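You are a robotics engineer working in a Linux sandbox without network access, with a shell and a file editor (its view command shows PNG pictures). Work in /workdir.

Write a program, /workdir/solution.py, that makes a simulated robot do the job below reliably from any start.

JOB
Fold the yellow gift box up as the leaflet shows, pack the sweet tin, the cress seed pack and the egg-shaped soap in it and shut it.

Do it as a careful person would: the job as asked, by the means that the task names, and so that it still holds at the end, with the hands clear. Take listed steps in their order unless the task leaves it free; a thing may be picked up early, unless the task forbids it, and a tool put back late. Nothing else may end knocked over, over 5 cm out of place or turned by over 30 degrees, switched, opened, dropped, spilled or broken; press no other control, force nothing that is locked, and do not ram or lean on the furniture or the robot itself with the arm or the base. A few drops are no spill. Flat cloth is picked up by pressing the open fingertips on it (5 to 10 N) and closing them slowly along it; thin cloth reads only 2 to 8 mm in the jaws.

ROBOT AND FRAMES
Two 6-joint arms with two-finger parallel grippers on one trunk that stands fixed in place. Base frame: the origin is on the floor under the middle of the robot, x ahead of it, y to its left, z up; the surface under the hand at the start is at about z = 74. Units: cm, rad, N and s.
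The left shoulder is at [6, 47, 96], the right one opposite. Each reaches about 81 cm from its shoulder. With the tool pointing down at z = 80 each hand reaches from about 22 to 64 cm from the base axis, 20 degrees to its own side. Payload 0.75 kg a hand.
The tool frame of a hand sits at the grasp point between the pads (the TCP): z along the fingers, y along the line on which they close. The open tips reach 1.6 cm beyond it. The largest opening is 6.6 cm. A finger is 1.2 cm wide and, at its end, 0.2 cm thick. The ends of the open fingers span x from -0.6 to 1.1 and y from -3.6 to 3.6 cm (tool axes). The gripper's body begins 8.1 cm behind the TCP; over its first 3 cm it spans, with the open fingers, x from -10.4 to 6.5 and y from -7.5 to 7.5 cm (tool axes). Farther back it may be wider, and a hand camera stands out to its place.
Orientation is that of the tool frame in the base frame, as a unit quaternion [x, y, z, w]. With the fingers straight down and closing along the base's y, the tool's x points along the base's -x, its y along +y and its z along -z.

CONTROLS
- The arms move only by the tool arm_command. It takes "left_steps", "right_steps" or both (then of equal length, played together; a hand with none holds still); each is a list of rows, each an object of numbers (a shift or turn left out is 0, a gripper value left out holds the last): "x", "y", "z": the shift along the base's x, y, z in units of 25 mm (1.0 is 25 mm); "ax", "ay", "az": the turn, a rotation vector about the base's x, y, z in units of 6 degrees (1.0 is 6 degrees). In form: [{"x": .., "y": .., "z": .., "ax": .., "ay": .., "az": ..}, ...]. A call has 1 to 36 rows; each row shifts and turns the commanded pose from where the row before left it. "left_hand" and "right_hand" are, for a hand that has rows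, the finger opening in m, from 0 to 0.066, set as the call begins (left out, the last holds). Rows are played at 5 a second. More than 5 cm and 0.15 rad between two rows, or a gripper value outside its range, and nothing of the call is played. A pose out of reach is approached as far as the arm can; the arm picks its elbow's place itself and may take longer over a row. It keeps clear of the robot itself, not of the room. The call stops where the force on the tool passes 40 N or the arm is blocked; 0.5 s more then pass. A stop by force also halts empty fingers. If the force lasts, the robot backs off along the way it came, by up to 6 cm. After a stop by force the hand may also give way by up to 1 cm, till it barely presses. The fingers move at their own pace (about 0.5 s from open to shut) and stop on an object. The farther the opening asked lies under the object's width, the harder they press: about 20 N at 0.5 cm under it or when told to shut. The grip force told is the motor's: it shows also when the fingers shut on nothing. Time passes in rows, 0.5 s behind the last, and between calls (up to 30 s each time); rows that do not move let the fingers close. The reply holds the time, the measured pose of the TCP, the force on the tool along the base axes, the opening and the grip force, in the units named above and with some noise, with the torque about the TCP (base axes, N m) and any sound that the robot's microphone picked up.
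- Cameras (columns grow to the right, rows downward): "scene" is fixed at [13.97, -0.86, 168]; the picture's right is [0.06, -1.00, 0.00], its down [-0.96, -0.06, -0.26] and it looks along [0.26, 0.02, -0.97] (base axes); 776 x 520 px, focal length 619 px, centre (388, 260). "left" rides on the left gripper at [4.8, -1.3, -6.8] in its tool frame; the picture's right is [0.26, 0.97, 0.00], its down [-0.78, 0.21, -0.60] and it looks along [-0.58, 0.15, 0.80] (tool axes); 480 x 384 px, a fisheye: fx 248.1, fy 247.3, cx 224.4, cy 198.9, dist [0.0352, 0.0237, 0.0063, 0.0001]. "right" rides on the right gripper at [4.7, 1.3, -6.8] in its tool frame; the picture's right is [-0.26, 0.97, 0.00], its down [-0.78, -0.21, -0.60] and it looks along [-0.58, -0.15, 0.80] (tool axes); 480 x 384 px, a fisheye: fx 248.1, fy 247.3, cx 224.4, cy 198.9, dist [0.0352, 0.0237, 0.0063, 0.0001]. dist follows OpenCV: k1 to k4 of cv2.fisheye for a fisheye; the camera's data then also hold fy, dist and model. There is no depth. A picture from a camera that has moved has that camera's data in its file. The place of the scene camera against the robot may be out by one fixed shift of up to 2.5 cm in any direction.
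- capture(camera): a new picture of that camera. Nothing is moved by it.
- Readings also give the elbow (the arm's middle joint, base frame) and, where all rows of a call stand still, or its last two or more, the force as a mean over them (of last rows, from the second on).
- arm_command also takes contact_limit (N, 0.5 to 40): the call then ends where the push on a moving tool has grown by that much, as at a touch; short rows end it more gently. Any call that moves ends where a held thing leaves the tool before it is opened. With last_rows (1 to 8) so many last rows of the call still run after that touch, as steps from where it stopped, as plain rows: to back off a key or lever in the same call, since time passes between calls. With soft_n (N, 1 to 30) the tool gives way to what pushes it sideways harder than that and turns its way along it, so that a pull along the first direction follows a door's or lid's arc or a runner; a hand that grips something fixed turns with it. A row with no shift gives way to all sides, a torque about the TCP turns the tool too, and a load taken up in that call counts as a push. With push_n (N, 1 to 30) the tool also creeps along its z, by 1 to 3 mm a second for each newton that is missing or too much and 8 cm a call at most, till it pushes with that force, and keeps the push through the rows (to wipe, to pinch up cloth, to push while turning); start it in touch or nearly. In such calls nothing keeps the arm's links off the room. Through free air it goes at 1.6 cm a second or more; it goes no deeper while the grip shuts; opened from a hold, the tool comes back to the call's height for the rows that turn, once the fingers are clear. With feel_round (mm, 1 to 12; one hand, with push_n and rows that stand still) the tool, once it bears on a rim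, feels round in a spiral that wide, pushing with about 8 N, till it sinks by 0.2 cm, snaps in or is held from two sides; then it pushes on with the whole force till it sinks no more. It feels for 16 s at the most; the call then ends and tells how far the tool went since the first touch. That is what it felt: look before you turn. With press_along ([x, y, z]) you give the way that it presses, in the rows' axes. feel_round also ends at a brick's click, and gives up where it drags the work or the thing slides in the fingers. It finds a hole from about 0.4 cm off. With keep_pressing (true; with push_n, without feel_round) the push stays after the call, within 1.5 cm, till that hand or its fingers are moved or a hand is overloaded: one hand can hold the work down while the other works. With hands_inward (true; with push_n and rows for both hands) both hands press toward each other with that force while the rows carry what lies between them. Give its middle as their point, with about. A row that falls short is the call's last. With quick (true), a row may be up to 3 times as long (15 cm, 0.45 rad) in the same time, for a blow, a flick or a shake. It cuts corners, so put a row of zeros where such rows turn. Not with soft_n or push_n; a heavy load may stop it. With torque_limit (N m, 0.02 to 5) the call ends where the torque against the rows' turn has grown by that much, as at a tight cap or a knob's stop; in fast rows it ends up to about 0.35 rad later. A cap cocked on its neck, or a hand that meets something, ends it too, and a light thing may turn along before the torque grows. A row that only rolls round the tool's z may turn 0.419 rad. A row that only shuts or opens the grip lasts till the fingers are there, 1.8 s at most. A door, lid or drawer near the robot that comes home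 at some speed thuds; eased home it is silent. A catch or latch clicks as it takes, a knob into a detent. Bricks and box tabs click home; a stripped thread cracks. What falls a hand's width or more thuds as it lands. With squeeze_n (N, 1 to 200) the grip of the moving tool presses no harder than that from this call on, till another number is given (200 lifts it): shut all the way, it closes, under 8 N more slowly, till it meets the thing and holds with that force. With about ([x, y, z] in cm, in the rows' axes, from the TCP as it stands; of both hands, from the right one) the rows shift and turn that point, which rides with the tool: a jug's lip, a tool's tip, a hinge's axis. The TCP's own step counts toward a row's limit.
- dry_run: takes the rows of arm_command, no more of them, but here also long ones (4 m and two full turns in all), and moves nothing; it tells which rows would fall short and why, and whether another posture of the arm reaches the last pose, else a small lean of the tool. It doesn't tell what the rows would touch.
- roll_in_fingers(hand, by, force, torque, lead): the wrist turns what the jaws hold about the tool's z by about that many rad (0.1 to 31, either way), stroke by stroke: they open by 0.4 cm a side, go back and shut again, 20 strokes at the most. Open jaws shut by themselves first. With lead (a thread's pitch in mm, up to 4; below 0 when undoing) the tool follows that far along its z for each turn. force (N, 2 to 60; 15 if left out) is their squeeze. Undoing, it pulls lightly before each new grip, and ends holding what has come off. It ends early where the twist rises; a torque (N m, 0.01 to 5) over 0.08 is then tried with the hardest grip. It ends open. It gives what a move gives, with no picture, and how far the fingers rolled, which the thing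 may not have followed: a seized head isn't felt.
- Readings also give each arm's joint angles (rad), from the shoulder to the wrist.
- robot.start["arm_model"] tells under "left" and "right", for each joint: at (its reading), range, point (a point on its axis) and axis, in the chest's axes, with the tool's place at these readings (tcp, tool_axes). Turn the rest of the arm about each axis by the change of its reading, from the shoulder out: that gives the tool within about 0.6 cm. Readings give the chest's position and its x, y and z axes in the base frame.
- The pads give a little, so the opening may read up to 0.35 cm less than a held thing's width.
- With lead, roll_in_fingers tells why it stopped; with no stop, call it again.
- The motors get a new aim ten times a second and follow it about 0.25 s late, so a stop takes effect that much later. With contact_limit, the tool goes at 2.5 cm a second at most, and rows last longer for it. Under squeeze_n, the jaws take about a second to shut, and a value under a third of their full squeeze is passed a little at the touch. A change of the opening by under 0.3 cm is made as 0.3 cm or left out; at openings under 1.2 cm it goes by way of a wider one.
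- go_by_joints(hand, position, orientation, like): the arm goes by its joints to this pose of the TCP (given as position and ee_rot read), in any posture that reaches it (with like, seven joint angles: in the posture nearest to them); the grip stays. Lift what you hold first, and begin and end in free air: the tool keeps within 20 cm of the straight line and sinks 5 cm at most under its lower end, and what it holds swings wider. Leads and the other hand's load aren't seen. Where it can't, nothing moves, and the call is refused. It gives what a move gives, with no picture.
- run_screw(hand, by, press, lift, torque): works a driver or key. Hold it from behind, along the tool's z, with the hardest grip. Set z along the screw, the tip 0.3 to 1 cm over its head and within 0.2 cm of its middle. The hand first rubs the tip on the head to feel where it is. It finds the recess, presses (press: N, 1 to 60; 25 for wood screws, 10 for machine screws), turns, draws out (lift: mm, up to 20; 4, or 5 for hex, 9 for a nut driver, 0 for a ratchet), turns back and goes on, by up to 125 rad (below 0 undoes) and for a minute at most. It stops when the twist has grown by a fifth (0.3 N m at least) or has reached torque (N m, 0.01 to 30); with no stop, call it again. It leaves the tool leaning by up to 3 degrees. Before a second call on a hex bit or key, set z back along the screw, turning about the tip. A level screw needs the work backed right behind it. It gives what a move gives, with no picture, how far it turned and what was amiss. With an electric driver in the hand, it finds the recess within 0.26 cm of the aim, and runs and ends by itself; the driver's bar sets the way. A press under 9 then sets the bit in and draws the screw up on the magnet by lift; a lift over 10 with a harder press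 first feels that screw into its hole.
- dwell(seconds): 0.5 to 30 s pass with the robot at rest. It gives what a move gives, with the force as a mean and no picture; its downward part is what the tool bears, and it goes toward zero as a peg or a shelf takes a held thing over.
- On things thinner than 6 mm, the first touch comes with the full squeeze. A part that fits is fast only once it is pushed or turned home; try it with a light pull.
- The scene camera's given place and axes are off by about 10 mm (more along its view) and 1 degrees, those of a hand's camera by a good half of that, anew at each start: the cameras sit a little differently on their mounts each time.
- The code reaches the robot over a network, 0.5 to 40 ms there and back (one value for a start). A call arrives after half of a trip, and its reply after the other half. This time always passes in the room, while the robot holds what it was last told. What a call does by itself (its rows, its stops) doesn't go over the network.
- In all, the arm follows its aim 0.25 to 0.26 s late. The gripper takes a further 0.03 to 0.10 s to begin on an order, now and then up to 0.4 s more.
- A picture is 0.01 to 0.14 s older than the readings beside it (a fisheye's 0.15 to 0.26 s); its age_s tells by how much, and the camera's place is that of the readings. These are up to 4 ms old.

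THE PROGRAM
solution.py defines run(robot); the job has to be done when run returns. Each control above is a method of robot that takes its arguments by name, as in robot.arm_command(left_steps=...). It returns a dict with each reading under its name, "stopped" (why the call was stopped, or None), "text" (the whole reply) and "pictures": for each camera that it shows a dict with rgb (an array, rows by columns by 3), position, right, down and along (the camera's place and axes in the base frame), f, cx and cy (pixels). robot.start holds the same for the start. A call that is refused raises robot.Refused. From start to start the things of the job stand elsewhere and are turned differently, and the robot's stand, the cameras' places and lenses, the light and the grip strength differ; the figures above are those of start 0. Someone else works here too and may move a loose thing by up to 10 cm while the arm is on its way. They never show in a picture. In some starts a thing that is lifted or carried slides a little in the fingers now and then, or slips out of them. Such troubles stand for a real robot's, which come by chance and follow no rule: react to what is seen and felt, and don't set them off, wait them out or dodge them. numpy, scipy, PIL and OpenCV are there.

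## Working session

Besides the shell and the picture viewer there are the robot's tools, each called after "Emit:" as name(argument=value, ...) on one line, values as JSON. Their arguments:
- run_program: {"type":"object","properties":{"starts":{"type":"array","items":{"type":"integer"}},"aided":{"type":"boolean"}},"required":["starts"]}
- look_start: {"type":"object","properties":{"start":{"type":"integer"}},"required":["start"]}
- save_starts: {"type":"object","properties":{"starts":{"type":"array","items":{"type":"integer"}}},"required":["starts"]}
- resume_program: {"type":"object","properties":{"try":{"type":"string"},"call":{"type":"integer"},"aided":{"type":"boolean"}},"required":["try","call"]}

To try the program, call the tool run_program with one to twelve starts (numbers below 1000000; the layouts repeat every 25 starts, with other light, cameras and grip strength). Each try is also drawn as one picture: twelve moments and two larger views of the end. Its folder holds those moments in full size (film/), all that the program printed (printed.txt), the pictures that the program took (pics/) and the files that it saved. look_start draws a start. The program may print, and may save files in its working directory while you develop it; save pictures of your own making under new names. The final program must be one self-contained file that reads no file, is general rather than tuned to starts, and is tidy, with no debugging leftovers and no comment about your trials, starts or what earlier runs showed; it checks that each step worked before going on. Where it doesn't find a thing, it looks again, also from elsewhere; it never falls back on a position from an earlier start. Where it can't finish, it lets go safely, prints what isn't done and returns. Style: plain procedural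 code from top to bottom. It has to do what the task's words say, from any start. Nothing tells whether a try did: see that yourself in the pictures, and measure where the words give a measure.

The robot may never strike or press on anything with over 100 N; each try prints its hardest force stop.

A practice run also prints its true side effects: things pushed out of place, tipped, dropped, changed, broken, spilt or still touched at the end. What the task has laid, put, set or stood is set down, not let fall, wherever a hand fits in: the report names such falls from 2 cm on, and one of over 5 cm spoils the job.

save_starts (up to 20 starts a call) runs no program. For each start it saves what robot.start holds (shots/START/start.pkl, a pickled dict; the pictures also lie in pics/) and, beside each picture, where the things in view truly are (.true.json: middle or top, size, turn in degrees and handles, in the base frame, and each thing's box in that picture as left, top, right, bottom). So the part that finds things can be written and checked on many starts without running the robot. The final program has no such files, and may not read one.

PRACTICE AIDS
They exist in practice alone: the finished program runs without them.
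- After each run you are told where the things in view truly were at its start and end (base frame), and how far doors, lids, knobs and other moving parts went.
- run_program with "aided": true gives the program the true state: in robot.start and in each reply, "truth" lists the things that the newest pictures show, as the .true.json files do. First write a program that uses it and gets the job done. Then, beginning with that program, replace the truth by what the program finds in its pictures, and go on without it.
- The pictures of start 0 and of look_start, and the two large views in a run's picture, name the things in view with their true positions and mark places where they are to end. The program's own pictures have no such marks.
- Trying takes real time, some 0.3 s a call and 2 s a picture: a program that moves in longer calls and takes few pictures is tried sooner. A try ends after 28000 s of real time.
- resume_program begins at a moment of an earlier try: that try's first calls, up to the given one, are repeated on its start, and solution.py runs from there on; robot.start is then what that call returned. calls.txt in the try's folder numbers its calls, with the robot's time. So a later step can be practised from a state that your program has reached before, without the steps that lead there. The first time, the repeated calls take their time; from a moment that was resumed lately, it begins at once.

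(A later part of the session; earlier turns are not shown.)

View /workdir/pics/a.png

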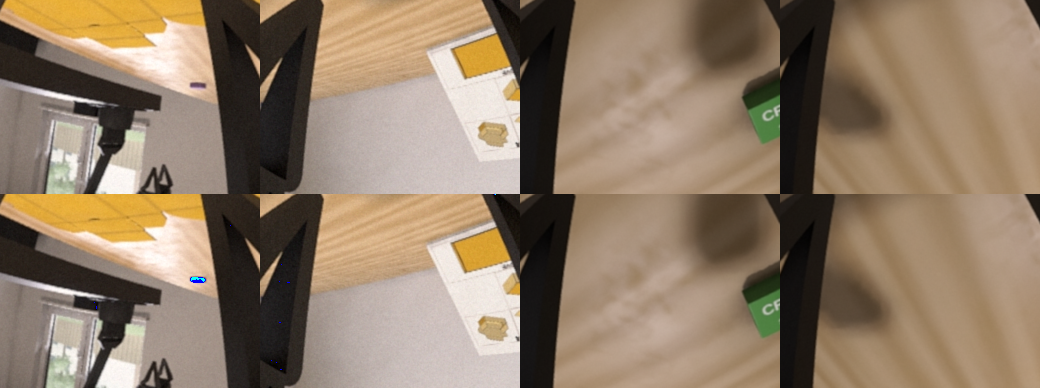

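```bash
cd /workdir && ls && wc -l final/*.py
```

```text
dv.py
final
fit.pkl
geo.py
kin.py
log.pkl
mk.py
mk2.py
mock.py
mock2.py
mos.py
pic.py
pics
runs
shots
solution.py
src
start0
t1.py
t10.py
t11.py
t12.py
t13.py
t14.py
t15.py
t16.py
t17.py
t18.py
t19.py
t2.py
t20.py
t21.py
t22.py
t23.py
t24.py
t25.py
t3.py
t4.py
t5.py
t6.py
t7.py
t8.py
t9.py
tips.py
view.py
  260 final/a_base.py
  347 final/b_vision.py
  367 final/c_fold.py
  203 final/d_pack.py
   33 final/dev.py
    7 final/x1.py
   28 final/x2.py
   31 final/z_run.py
 1276 total
```

```bash
cd /workdir && cat final/a_base.py
```

```text
"""Fold the yellow gift box, pack the tin, the cress and the soap in it and shut it.

Units are cm, N and s; joint angles are in rad, all other angles in degrees.
A pose is a pair (position, rotation matrix). The box frame has its origin on
the table under the middle of the box's floor: u to the right, v toward the
lid, w up. A side is -1 (left) or +1 (right), so it is also the sign of u.
"""
import itertools
import re
from types import SimpleNamespace

import cv2
import numpy as np
from scipy.ndimage import map_coordinates
from scipy.spatial.transform import Rotation

LEFT, SCENE, RIGHT = -1, 0, 1
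NAME = {LEFT: "left", SCENE: "scene", RIGHT: "right"}
X, Y, Z = np.eye(3)
DOWN = np.diag([-1.0, 1.0, -1.0])
TABLE = 74.0
OPEN = 6.6

LINK = SimpleNamespace()  # the robot, its newest reply and the clicks heard
BOX = SimpleNamespace()   # origin, axes and the angle of each crease
ARMS = {}                 # side -> what that arm has been told
ERRORS = {}               # camera -> six joint offsets, then its mount's shift and turn


def require(condition, trouble):
    if not condition:
        raise RuntimeError(trouble)


# ---------------------------------------------------------------- geometry

def sind(angle):
    return np.sin(np.radians(angle))


def cosd(angle):
    return np.cos(np.radians(angle))


def unit(vector):
    return vector / (np.linalg.norm(vector, axis=-1, keepdims=True) + 1e-12)


def turn(axis, angle):
    x, y, z = axis
    cross = np.array([[0, -z, y], [z, 0, -x], [-y, x, 0]])
    return np.eye(3) + sind(angle) * cross + (1 - cosd(angle)) * cross @ cross


def turn_by(vector):
    return turn(unit(vector), np.linalg.norm(vector))


def turn_between(first, second):
    return np.degrees(Rotation.from_matrix(second @ first.T).as_rotvec())


def heading(vector):
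    return np.degrees(np.arctan2(vector[1], vector[0]))


def frame(z, x):
    """Axes with this z, and their x as near to the given one as can be."""
    z = unit(z)
    x = unit(x - z * (x @ z))
    return np.stack([x, np.cross(z, x), z], 1)


def solve(residuals, x, spread, rounds=4):
    """Robust Gauss-Newton fit; each unknown is expected within its spread of zero."""
    for _ in range(rounds):
        r = residuals(x)
        slope = np.stack([residuals(x + d) - r for d in np.diag(spread) * 1e-4], 1) * 1e4
        weighted = slope.T / (1 + r * r)
        x = x - spread * np.linalg.solve(weighted @ slope + np.eye(len(x)), weighted @ r + x / spread)
    return x


# ---------------------------------------------------------------- the arms

UPPER_ARM, FOREARM, HAND = np.array([5.955, 0, 30]), 30.0, 19.974
SAG = np.array([0, 3, 3, 15, 15, 0]) / 1000         # rad per N m of the arm's own weight
GIVE = np.array([12, 3.5, 3.5, 13, 15, 45]) / 1000  # rad per N m of a push
STICK = np.array([4, 11, 7.5, 2.5, 2, 5]) / 1000    # rad by which friction holds a joint back
HAND_CORNERS = np.array([corner for part in (
    ((-3, 3), (-7.5, 0, 7.5), (-7.5, -10)),         # finger rail
    ((-10.4, -6), (-2.5, 2.5), (-9.5, -14.5)),      # bracket on the back
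    ((6.5,), (-3, 3), (-6.6, -10)),                 # hand camera
    ((-3, 3), (-3, 3), (-14, -18, -22)),            # body
) for corner in itertools.product(*part)])


def shoulder(side):
    return np.array([6, -47.0 * side, 96])


def arm_chain(side, joints):
    """The tool's pose, and a point on each joint's axis with that axis."""
    q = np.degrees(joints) * [side, 1, 1, side, 1, side]
    waist = turn(Z, q[0])
    elbow = shoulder(side) + waist @ turn(Y, q[1]) @ UPPER_ARM
    forearm = waist @ turn(Y, q[1] + q[2] - 90) @ turn(X, q[3])
    wrist = elbow + FOREARM * forearm[:, 0]
    tool = forearm @ turn(Y, q[4] + 90) @ turn(Z, q[5])
    points = [shoulder(side), shoulder(side), elbow, wrist, wrist, wrist]
    axes = [side * Z, waist[:, 1], waist[:, 1], side * forearm[:, 0], forearm[:, 1], side * tool[:, 2]]
    return (wrist + HAND * tool[:, 2], tool), np.array(points), np.array(axes)


def stretch(side, pose):
    """The line from the shoulder to the wrist."""
    return pose[0] - HAND * pose[1][:, 2] - shoulder(side)


def joints_for(side, pose):
    line = stretch(side, pose)
    far, upper, crook = np.linalg.norm(line), np.linalg.norm(UPPER_ARM), np.arctan2(UPPER_ARM[0], UPPER_ARM[2])
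    at_shoulder = np.arccos(np.clip((upper**2 + far**2 - FOREARM**2) / (2 * upper * far), -1, 1))
    at_elbow = np.arccos(np.clip((upper**2 + FOREARM**2 - far**2) / (2 * upper * FOREARM), -1, 1))
    lift = np.arccos(line[2] / far) - at_shoulder - crook
    bend = np.pi - at_elbow + crook
    m = (turn(Z, heading(line)) @ turn(Y, np.degrees(lift + bend))).T @ pose[1]
    return np.array([side * np.radians(heading(line)), lift, bend, side * np.arctan2(m[1, 2], m[0, 2]),
                     np.arccos(np.clip(m[2, 2], -1, 1)), side * np.arctan2(m[2, 1], -m[2, 0])])


def feasible(side, pose):
    """Whether the arm takes this pose with ease, clear of the table and the trunk."""
    q = joints_for(side, pose)
    x, _, z = (pose[0] + HAND_CORNERS @ pose[1].T).T
    return (20 < np.linalg.norm(stretch(side, pose)) < 56.5 and q[1] < 1.15 and 0.33 < q[4] < 2.05
            and abs(q[3]) < 2.6 and abs(q[5]) < 2.85 and z.min() > TABLE + 2.5
            and np.maximum(x - 18, z - 83).min() > 2.5)


def reading(side):
    reply = LINK.reply
    return (np.array(reply[NAME[side] + "_position"], float),
            Rotation.from_quat(reply[NAME[side] + "_ee_rot"]).as_matrix())


def measured(side):
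    """Where the tool truly is: its reading, put right by the joint offsets."""
    return arm_chain(side, joints_for(side, reading(side)) + ERRORS[side][:6])[0]


def width(side):
    return LINK.reply[NAME[side] + "_width"]


def command_for(side, joints):
    """The pose to command so that the soft joints come to rest at these readings."""
    arm = ARMS[side]
    (place, tool), points, axes = arm_chain(side, joints)
    root, elbow, wrist, along = points[0], points[2], points[3], tool[:, 2]
    weight = np.zeros(6)
    for mass, centre, borne_by in (
            (0.79, root + 0.69 * (elbow - root), 2), (0.73, elbow + 0.625 * (wrist - elbow), 3),
            (0.115, wrist + 4.7 * along, 5), (0.59, wrist + 11.13 * along - 2.42 * tool[:, 0], 6)):
        weight[:borne_by] -= 0.0981 * mass * np.cross(axes, centre - points)[:borne_by, 2]
    push = np.cross(axes, place + 1.6 * along - points) @ arm.load / 100
    return arm_chain(side, joints - SAG * weight + GIVE * push + STICK * arm.drift)[0]


def resync(side):
    """After a stop the robot's command is its reading."""
    arm = ARMS[side]
    arm.command, arm.aim, arm.drift, arm.load = reading(side), measured(side), np.zeros(6), np.zeros(3)


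def row_to(side, pose, load):
    arm = ARMS[side]
    joints = joints_for(side, pose)
    arm.drift = np.clip(arm.drift + (joints - joints_for(side, arm.aim)) / 0.003, -1, 1)
    arm.load = arm.load + np.clip(load - arm.load, -4, 4)
    place, tool = command_for(side, joints - ERRORS[side][:6])
    shift, spin = place - arm.command[0], turn_between(arm.command[1], tool)
    shift = unit(shift) * min(np.linalg.norm(shift), 4.9)
    spin = unit(spin) * min(np.linalg.norm(spin), 8.5)
    arm.aim, arm.command = pose, (arm.command[0] + shift, turn_by(spin) @ arm.command[1])
    return dict(zip(("x", "y", "z", "ax", "ay", "az"), map(float, (*shift / 2.5, *spin / 6))))


def path_between(side, start, end, step):
    """Poses along a straight line. Wide turns go by the joints instead, without sinking below it."""
    marks = [start, end]
    first, last = joints_for(side, start), joints_for(side, end)
    if np.linalg.norm(turn_between(start[1], end[1])) > 57 or abs(last - first).max() > 2.5:
        heights = np.linspace(start[0][2], end[0][2], 7) - TABLE
        marks[1:1] = [raised(arm_chain(side, joints)[0], height)
                      for joints, height in zip(np.linspace(first, last, 7), heights)][1:-1]
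    path = []
    for (a, tool), (b, next_tool) in zip(marks, marks[1:]):
        spin = turn_between(tool, next_tool)
        count = int(max(np.linalg.norm(b - a) / step, np.linalg.norm(spin) / 6.6)) + 1
        path += [(a + (b - a) * t, turn_by(spin * t) @ tool) for t in np.arange(1, count + 1) / count]
    return path


def move(side, *goals, step=3.0, grip=None, load=None, **options):
    """Take the tool through the goals at step cm a row, ending with the push `load` on what it touches."""
    arm = ARMS[side]
    load = arm.load if load is None else load * np.ones(3)
    path = [pose for start, end in zip((arm.aim, *goals), goals) for pose in path_between(side, start, end, step)]
    path = path or [arm.aim] * 2
    if grip is not None:
        options[NAME[side] + "_hand"] = min(grip, OPEN) / 100
    stops = 0
    while path:
        path += path[-1:] * (int(np.ceil(abs(load - arm.load).max() / 4)) - len(path))
        options[NAME[side] + "_steps"] = [row_to(side, pose, load) for pose in path[:36]]
        LINK.reply = LINK.robot.arm_command(**options)
        LINK.clicks += LINK.reply["text"].count("click")
        stopped = LINK.reply["stopped"]
        short = re.search(r"(?:stopped in|as the arm can:) rows? (\d+).*", LINK.reply["text"])
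        if not stopped and not short:
            path = path[36:]
            continue
        resync(side)
        stops += 1
        require(not stopped or "left the tool" in stopped and not arm.carrying, stopped)
        require(short and stops < 6, f"the {NAME[side]} hand can't follow its path")
        path = path[int(short.group(1)):] or path[-1:] * (stops < 2)
        path = path and path_between(side, arm.aim, path[0], step) + path[1:]


def travel(side, *goals, **options):
    """A move through free air; where it ends also shows how far the command has crept."""
    move(side, *goals, **options)
    place, tool = ARMS[side].command
    seen = command_for(side, joints_for(side, reading(side)))
    ARMS[side].command = place + (seen[0] - place) / 3, turn_by(turn_between(tool, seen[1]) / 3) @ tool


def wait(seconds):
    LINK.reply = LINK.robot.dwell(seconds=seconds)


def shifted(pose, shift):
    return pose[0] + shift, pose[1]


def backed(pose, distance):
    return shifted(pose, -distance * pose[1][:, 2])


def raised(pose, height):
    """The same pose, but at least this high above the table."""
    return shifted(pose, Z * max(0, TABLE + height - pose[0][2]))


def rest(side):
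    travel(side, raised(ARMS[side].aim, 12), (np.array([28, -40.0 * side, 102]), DOWN), grip=OPEN)
```

```bash
cd /workdir && cat final/b_vision.py
```

```text
# ---------------------------------------------------------------- the card

def cut_panels():
    """name -> the panel it hangs on, the way it lies from that, its crease's place and its outline."""
    def mirrored(half):
        return half + [(-u, v) for u, v in half[::-1] if u]

    panels = {
        "floor": (None, X, 0, mirrored([(8.56, -5.11), (8.56, 5.11)])),
        "front": ("floor", -Y, 5.11, mirrored([(0, -9.15), (0.55, -9.3), (0.93, -9.7), (1.06, -10.21),
                                               (8.34, -10.21), (8.34, -5.11)])),
        "back": ("floor", Y, 5.11, mirrored([(8.34, 5.11), (8.34, 10.29)])),
        "lid": ("back", Y, 10.29, mirrored([(7.79, 10.29), (7.79, 20.26)])),
        "tuck": ("lid", Y, 20.26, mirrored([(7.33, 20.26), (7.33, 22.8), (7.1, 23.75), (6.65, 24.35),
                                            (6.0, 24.8), (5.1, 24.97)]))}
    ear = [(8.34, 5.3), (12.6, 5.3), (12.97, 5.7), (12.95, 8.65), (10.7, 9.97), (8.34, 10.05)]
    for side in (LEFT, RIGHT):
        own = NAME[side] + " "
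        for name, parent, crease, outline in (
                ("front ear", "front", 8.34, [(u, -v) for u, v in ear]),
                ("back ear", "back", 8.34, ear),
                ("wall", "floor", 8.56, [(8.56, -5.13), (13.77, -5.13), (13.77, 5.13), (8.56, 5.13)]),
                ("rim", own + "wall", 13.77, [(13.77, -4.85), (14.25, -4.85), (14.25, 4.85), (13.77, 4.85)]),
                ("lining", own + "rim", 14.25, [(14.25, -4.85), (19.27, -4.57), (19.27, 4.57), (14.25, 4.85)]),
                ("wing", "lid", 7.79, [(7.79, 10.4), (9.2, 11.05), (10.7, 12.5), (12.0, 14.5), (12.1, 15.3),
                                       (12.1, 18.35), (7.79, 19.9)])):
            panels[own + name] = (parent, side * X, crease, [(side * u, v) for u, v in outline])
    return panels


def edge_points(outline):
    """Points along an outline, each paired with one a hair farther along."""
    corners = np.array([(u, v, 0) for u, v in outline])
    pairs = []
    for a, b in zip(corners, np.roll(corners, -1, 0)):
        count = int(np.linalg.norm(b - a) / 0.4) + 1
        pairs += [(a + (b - a) * t, a + (b - a) * (t + 0.01)) for t in (np.arange(count) + 0.5) / count]
    return np.array(pairs)


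PANELS = cut_panels()
EDGES = {name: edge_points(panel[3]) for name, panel in PANELS.items()}
PANEL_ENDS = np.cumsum([len(points) for points in EDGES.values()])[:-1]


def panel_frames(folds):
    """Each panel's pose in the box frame, for these crease angles."""
    frames = {None: (0.1 * Z, np.eye(3))}
    for name, (parent, outward, crease, _) in PANELS.items():
        place, axes = frames[parent]
        folded = axes @ turn((outward[1], -outward[0], 0), folds.get(name, 0))
        frames[name] = place + (axes - folded) @ outward * crease, folded
    return frames


def card_edges(origin, axes, folds):
    frames = panel_frames(folds)
    return origin + np.concatenate([frames[name][0] + EDGES[name] @ frames[name][1].T for name in PANELS]) @ axes.T


# ---------------------------------------------------------------- seeing

def make_view(camera, picture):
    view = SimpleNamespace(camera=camera, lens=picture)
    view.mount = picture["position"], frame(np.array(picture["along"]), np.array(picture["right"]))
    if camera != SCENE:
        place, tool = reading(camera)
        view.joints = joints_for(camera, (place, tool))
        view.mount = tool.T @ (view.mount[0] - place), tool.T @ view.mount[1]
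    red, green, blue = cv2.split(cv2.GaussianBlur(picture["rgb"].astype(np.float32), (0, 0), 0.7) + 12)
    view.red, view.yellow, view.bright = np.log(red / green), np.log(green / blue), red - 12
    return view


def look(camera):
    LINK.reply = {**LINK.reply, **LINK.robot.capture(camera=NAME[camera])}
    return make_view(camera, LINK.reply["pictures"][NAME[camera]])


def camera_pose(view, errors=None):
    errors = ERRORS[view.camera] if errors is None else errors
    place, axes = view.mount[0] + errors[6:9], turn_by(errors[9:]) @ view.mount[1]
    if view.camera == SCENE:
        return place, axes
    tcp, tool = arm_chain(view.camera, view.joints + errors[:6])[0]
    return tcp + tool @ place, tool @ axes


def project(view, pose, points):
    lens = view.lens
    seen = (points - pose[0]) @ pose[1]
    angle = np.arctan2(np.linalg.norm(seen[..., :2], axis=-1), seen[..., 2])
    if "dist" in lens:
        angle = np.minimum(angle, 1.7)
        radius = angle * np.polyval([*lens["dist"][::-1], 1], angle**2)
    else:
        radius = np.tan(np.minimum(angle, 1.4))
    return [lens["cx"], lens["cy"]] + unit(seen[..., :2]) * radius[..., None] * [lens["f"], lens.get("fy", lens["f"])]


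def sample(image, pixels):
    return map_coordinates(image, [pixels[..., 1], pixels[..., 0]], order=1)


def match_outline(view, pose, edges, reach):
    """Pair the model's outline with the steps from card to table seen within reach (cm) of it."""
    pixels, ahead = project(view, pose, edges).transpose(1, 0, 2)
    normals = unit(ahead - pixels)[:, ::-1] * [1, -1]
    covered = np.zeros(view.yellow.shape, np.uint8)
    for polygon, outward in zip(np.split(pixels, PANEL_ENDS), np.split(normals, PANEL_ENDS)):
        outward *= np.sign(cv2.contourArea(polygon.astype(np.float32), True))
        cv2.fillPoly(covered, [np.round(polygon).astype(np.int32)], 255)
    scale = view.lens["f"] / np.linalg.norm(edges[:, 0] - pose[0], axis=1)
    free = [sample(covered, pixels + normals * np.maximum(3, gap * scale)[:, None]) == 0 for gap in (0.2, 0.6)]
    index = np.flatnonzero(free[0] & free[1] & (sample(covered, pixels) > 0))
    pixels, normals, scale = pixels[index], normals[index], scale[index]

    offsets = np.arange(-44, 44.1, 0.5)
    line = pixels[:, None] + normals[:, None] * offsets[:, None]
    yellow, red, bright = (sample(image, line) for image in (view.yellow, view.red, view.bright))
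    inside, outside, offsets = yellow[:, :-12], yellow[:, 12:], offsets[6:-6]
    wood = (outside > 0.14) & (outside < 0.58) & (red[:, 12:] > 0) & (bright[:, 12:] > 75)
    drop = yellow[:, 4:-8] - yellow[:, 8:-4]
    peak = (drop >= np.roll(drop, 1, 1)) & (drop > np.roll(drop, -1, 1))
    nearness = 1 - (offsets / np.clip(reach * scale, 2.5, 40)[:, None])**2
    score = np.where(peak & wood & (inside > 0.48) & (inside > outside + 0.25) & (drop > 0.08), drop * nearness, 0)
    rows = np.flatnonzero(score.max(1, initial=0) > 0)
    best = score[rows].argmax(1)
    before, top, after = (drop[rows, best + k] for k in (-1, 0, 1))
    offset = offsets[best] + 0.25 * (before - after) / (before - 2 * top + after)
    return SimpleNamespace(index=index[rows], pixels=pixels[rows] + normals[rows] * offset[:, None],
                           normals=normals[rows] / scale[rows, None])


def misses(view, pose, edges, match):
    """How far (cm) each matched point of the model lies from the edge seen."""
    return np.sum((project(view, pose, edges[match.index, 0]) - match.pixels) * match.normals, 1)


def fit_outline(views, model, x, spread, reaches):
    """Fit model(x) = (camera poses, card edges) to the views. Also tells how many points agree in each."""
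    def residuals(x, size):
        poses, edges = model(x)
        return [misses(view, pose, edges, match) / size for view, pose, match in zip(views, poses, matches)]

    for reach in reaches:
        poses, edges = model(x)
        matches = [match_outline(view, pose, edges, reach) for view, pose in zip(views, poses)]
        x = solve(lambda x: np.concatenate(residuals(x, reach / 3)), x, spread, 3)
    return x, matches, [np.sum(abs(r) < 1) for r in residuals(x, 0.15)]


def search_card(view, folds, yaws):
    """Roughly where on the table the card shows in this view: its origin and axes."""
    pose = camera_pose(view)
    grid = np.dstack([*np.meshgrid(np.arange(-20, 90, 0.5), np.arange(-70, 70, 0.5)), np.full((280, 220), TABLE)])
    pixels = project(view, pose, grid)
    card = (sample(view.yellow, pixels) > 0.58) & (sample(view.red, pixels) > -0.02)
    evidence = np.where(card, 1, -1.0 * (sample(view.bright, pixels) > 100)).astype(np.float32)
    found = []
    for yaw in yaws:
        rays = card_edges(BOX.origin, turn(Z, yaw), folds)[:, 0] - pose[0]
        shadow = pose[0] + rays * (TABLE - pose[0][2]) / rays[:, 2:] - BOX.origin
        shape = np.zeros((141, 141), np.float32)
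        for polygon in np.split(shadow[:, :2] * 2 + 70, PANEL_ENDS):
            cv2.fillPoly(shape, [np.round(polygon).astype(np.int32)], 1)
        _, score, _, (column, row) = cv2.minMaxLoc(cv2.matchTemplate(evidence, shape, cv2.TM_CCORR))
        found.append((score, yaw, row, column))
    _, yaw, row, column = max(found)
    return grid[row + 70, column + 70], turn(Z, yaw)


def sight_blank(view, yaws):
    """Find the flat blank in one view, trusting the camera's pose only roughly."""
    origin, axes = search_card(view, {}, yaws)
    place, lens_axes = camera_pose(view)

    def model(x):
        return [(place + x[3] * Z, turn_by(x[4:]) @ lens_axes)], card_edges(origin + [*x[:2], 0], turn(Z, x[2]) @ axes, {})

    spread = np.array([2, 2, 4, 1, 2, 2, 0.1]) if view.camera != SCENE else np.array([2, 2, 4, 1, 0.01, 0.01, 0.01])
    x, (view.match,), (view.agreeing,) = fit_outline([view], model, np.zeros(7), spread, (2.5, 1.5, 1, 0.5, 0.3))
    return origin + [*x[:2], 0], turn(Z, x[2]) @ axes


def fit_errors(views):
    """Find the errors of the arms and cameras, and the blank's place, that make all views agree."""
    def model(x):
        errors = x[3:].reshape(3, 12)
        return ([camera_pose(view, errors[view.camera + 1]) for view in views],
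                card_edges(BOX.origin + [*x[:2], 0], turn(Z, x[2]) @ BOX.axes, {}))

    def residuals(x):
        poses, edges = model(x)
        return np.concatenate([misses(view, pose, edges, view.match) for view, pose in zip(views, poses)])

    of_arm, of_scene = [0.05] * 6 + [0.8] * 3 + [0.6] * 3, [0.05] * 6 + [1.5] * 3 + [1.0] * 3
    spread = np.array([5, 5, 5] + of_arm + of_scene + of_arm) / 3
    x = np.concatenate([np.zeros(3), ERRORS[LEFT], ERRORS[SCENE], ERRORS[RIGHT]])
    for size in (2, 0.5):
        x = solve(lambda x: residuals(x) / size, x, spread, 3)
    x, _, agreeing = fit_outline(views, model, x, spread, (0.8, 0.4))
    BOX.origin, BOX.axes = BOX.origin + [*x[:2], 0], turn(Z, x[2]) @ BOX.axes
    ERRORS[LEFT], ERRORS[SCENE], ERRORS[RIGHT] = x[3:].reshape(3, 12)
    return agreeing


def viewpoints(side, count):
    """Poses, as unlike each other as can be, from which this hand's camera sees the blank."""
    middle = BOX.origin + 4 * BOX.axes[:, 1]
    poses = []
    for tilt, way, spin in itertools.product((10, 35, 60), range(0, 360, 45), range(0, 360, 30)):
        tool = turn(turn(Z, way) @ X, tilt) @ turn(Z, spin) @ DOWN
        lens, sight = tool @ [4.8, 1.3 * side, -6.8], tool @ unit(np.array([-0.7, -0.18 * side, 0.7]))
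        place = middle - 27 * sight - lens
        line = stretch(side, (place, tool))
        place = place - unit(line) * max(0, np.linalg.norm(line) - 53)
        place = np.clip(place, [26, -35, TABLE + 15], [middle[0] + 3, 35, TABLE + 28])
        if sight[2] < -0.5 and unit(middle - place - lens) @ sight > cosd(28) and feasible(side, (place, tool)):
            poses.append((place, tool))
    joints = np.array([joints_for(side, pose) for pose in poses])
    apart = np.linalg.norm((joints[:, None] - joints) * [2, 2, 2, 1, 2, 1], axis=2)
    chosen = [apart.sum(1).argmin()]
    while len(chosen) < count:
        chosen.append(apart[chosen].min(0).argmax())
    return [poses[i] for i in sorted(chosen, key=lambda i: joints[i, 5])]


def calibrate():
    """Show the flat blank to all three cameras, to learn where they and the fingertips truly are."""
    for _ in range(3):
        views = [look(SCENE)]
        BOX.origin, BOX.axes = sight_blank(views[0], range(0, 360, 3))
        for side in (LEFT, RIGHT):
            for pose in viewpoints(side, 10):
                travel(side, *[pose] * 5)
                views.append(look(side))
            rest(side)
        views.append(look(SCENE))
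        for view in views[1:]:
            sight_blank(view, heading(BOX.axes[:, 0]) + np.arange(-15, 16, 3))
        views = [view for view in views if view.agreeing > 60 or view.camera == SCENE]
        agreeing = fit_errors(views)
        for side in (LEFT, RIGHT):
            ARMS[side].aim = measured(side)
        good = [view.camera for view, count in zip(views, agreeing) if count > max(50, 0.6 * view.agreeing)]
        if good.count(SCENE) == 2 and min(good.count(LEFT), good.count(RIGHT)) >= 6:
            return
    require(False, "the cameras don't agree on where the blank lies")


def fit_box(views, origin, axes, folds):
    """Fit the box's place and its loose creases to the views, from this guess."""
    loose = [name for name in folds if name not in BOX.locked]

    def state(x):
        bent = {name: folds[name] + change for name, change in zip(loose, x[3:])}
        return origin + [*x[:2], 0], turn(Z, x[2]) @ axes, {**folds, **bent}

    poses = [camera_pose(view) for view in views]
    spread = np.array([0.7, 0.7, 3] + [0.8 if name in ("front", "back") else 2.0 for name in loose])
    x, _, agreeing = fit_outline(views, lambda x: (poses, card_edges(*state(x))), 0 * spread, spread,
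                                 (2, 2, 1.2, 0.7, 0.4))
    return (sum(agreeing), *state(x))


def locate(*hands):
    """Bring the box's place up to date; returns the crease angles seen."""
    for cameras in ((SCENE, *hands), (SCENE, LEFT, RIGHT)):
        views = [look(camera) for camera in cameras]
        found = search_card(views[0], BOX.folds, heading(BOX.axes[:, 0]) + np.arange(-45, 46, 5))
        near, afar = (fit_box(views, *guess, BOX.folds) for guess in ((BOX.origin, BOX.axes), found))
        agreeing, origin, axes, folds = afar if afar[0] > 1.15 * near[0] else near
        if agreeing > 120:
            BOX.origin, BOX.axes = origin, axes
            return folds
    require(False, "the box can't be made out")


THINGS = {"sweet tin": (4.6, 4.6), "cress seed pack": (3.6, 5.5), "soap": (4.0, 5.4)}  # width and length
THING_HEIGHT = 1.85
PLACES = {}  # thing -> x, y and the heading of its width, as last seen


def thing_colours(view, name):
    """Masks of the pixels that surely, and that perhaps, show this thing."""
    if name == "cress seed pack":
        return (view.red < -0.2) & (view.yellow > 0.25), (view.red < -0.1) & (view.yellow > 0.12)
    magenta, warm = view.red - view.yellow, view.red + view.yellow > 0.07
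    return (magenta > 0.3) & (warm == (name == "sweet tin")), magenta > 0.19


def fit_thing(name, seen, eye):
    """Fit the thing's shape to the points, level with its top, that it hides from the eye."""
    angles = np.arange(0, 360, 10)
    ways = np.stack([cosd(angles), sind(angles)], 1)
    shape = (np.sign(ways.round(3)) if name == "cress seed pack" else ways) * THINGS[name] / 2
    extent = (seen @ ways.T).max(0)
    fits = []
    for yaw in (0, 45, 90, 135):
        guess = np.array([*seen.mean(0), yaw])

        def residuals(x):
            top = guess[:2] + x[:2] + shape @ turn(Z, guess[2] + x[2])[:2, :2].T
            foot = top + (eye[:2] - top) * THING_HEIGHT / (eye[2] - TABLE)
            beyond = (np.vstack([top, foot]) @ ways.T).max(0) - extent
            return (beyond - np.clip(beyond.mean(), -0.15, 0.2)) / 0.3

        x = solve(residuals, np.zeros(3), np.array([3, 3, 40.0]), 6)
        fits.append((0.3 * np.sqrt(np.mean(residuals(x)**2)), tuple(guess + x)))
    return min(fits)


def spot_thing(view, name):
    """Note where the thing lies if this view shows all of it; tells whether it did."""
    pose = camera_pose(view)
    sure, perhaps = thing_colours(view, name)
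    sure = cv2.morphologyEx(sure.astype(np.uint8), cv2.MORPH_OPEN, np.ones((3, 3)))
    count, labels = cv2.connectedComponents(cv2.dilate(sure, np.ones((7, 7))))
    labels = (labels * perhaps).astype(np.float32)
    x, y = np.meshgrid(np.arange(10, 85, 0.15), np.arange(-70, 55, 0.15))
    grid = np.dstack([x, y, np.full_like(x, TABLE + THING_HEIGHT)])
    labels = cv2.remap(labels, project(view, pose, grid).astype(np.float32), None, cv2.INTER_NEAREST)
    blobs = (grid[labels == label, :2] for label in range(1, count))
    fits = [fit_thing(name, blob, pose[0]) for blob in blobs if 8 < len(blob) * 0.15**2 < 50]
    if not fits or min(fits)[0] > 0.22:
        return False
    PLACES[name] = np.array(min(fits)[1])
    return True


def find_thing(name):
    """Look for the thing from where the cameras are, then from more and more places."""
    if any(spot_thing(look(camera), name) for camera in (SCENE, RIGHT, LEFT)):
        return
    rest(LEFT)
    rest(RIGHT)
    for x, y, yaw in ((32, -45, 0), (36, -18, 0), (36, 18, 0), (30, -18, 85), (30, 18, -85), (30, 42, -70)):
        side = RIGHT if y < 0 else LEFT
        travel(side, *[(np.array([x, y, 96.0]), turn(Z, yaw) @ DOWN)] * 3)
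        seen = any(spot_thing(look(camera), name) for camera in (side, SCENE))
        rest(side)
        if seen:
            return
    require(False, f"the {name} can't be found")
```

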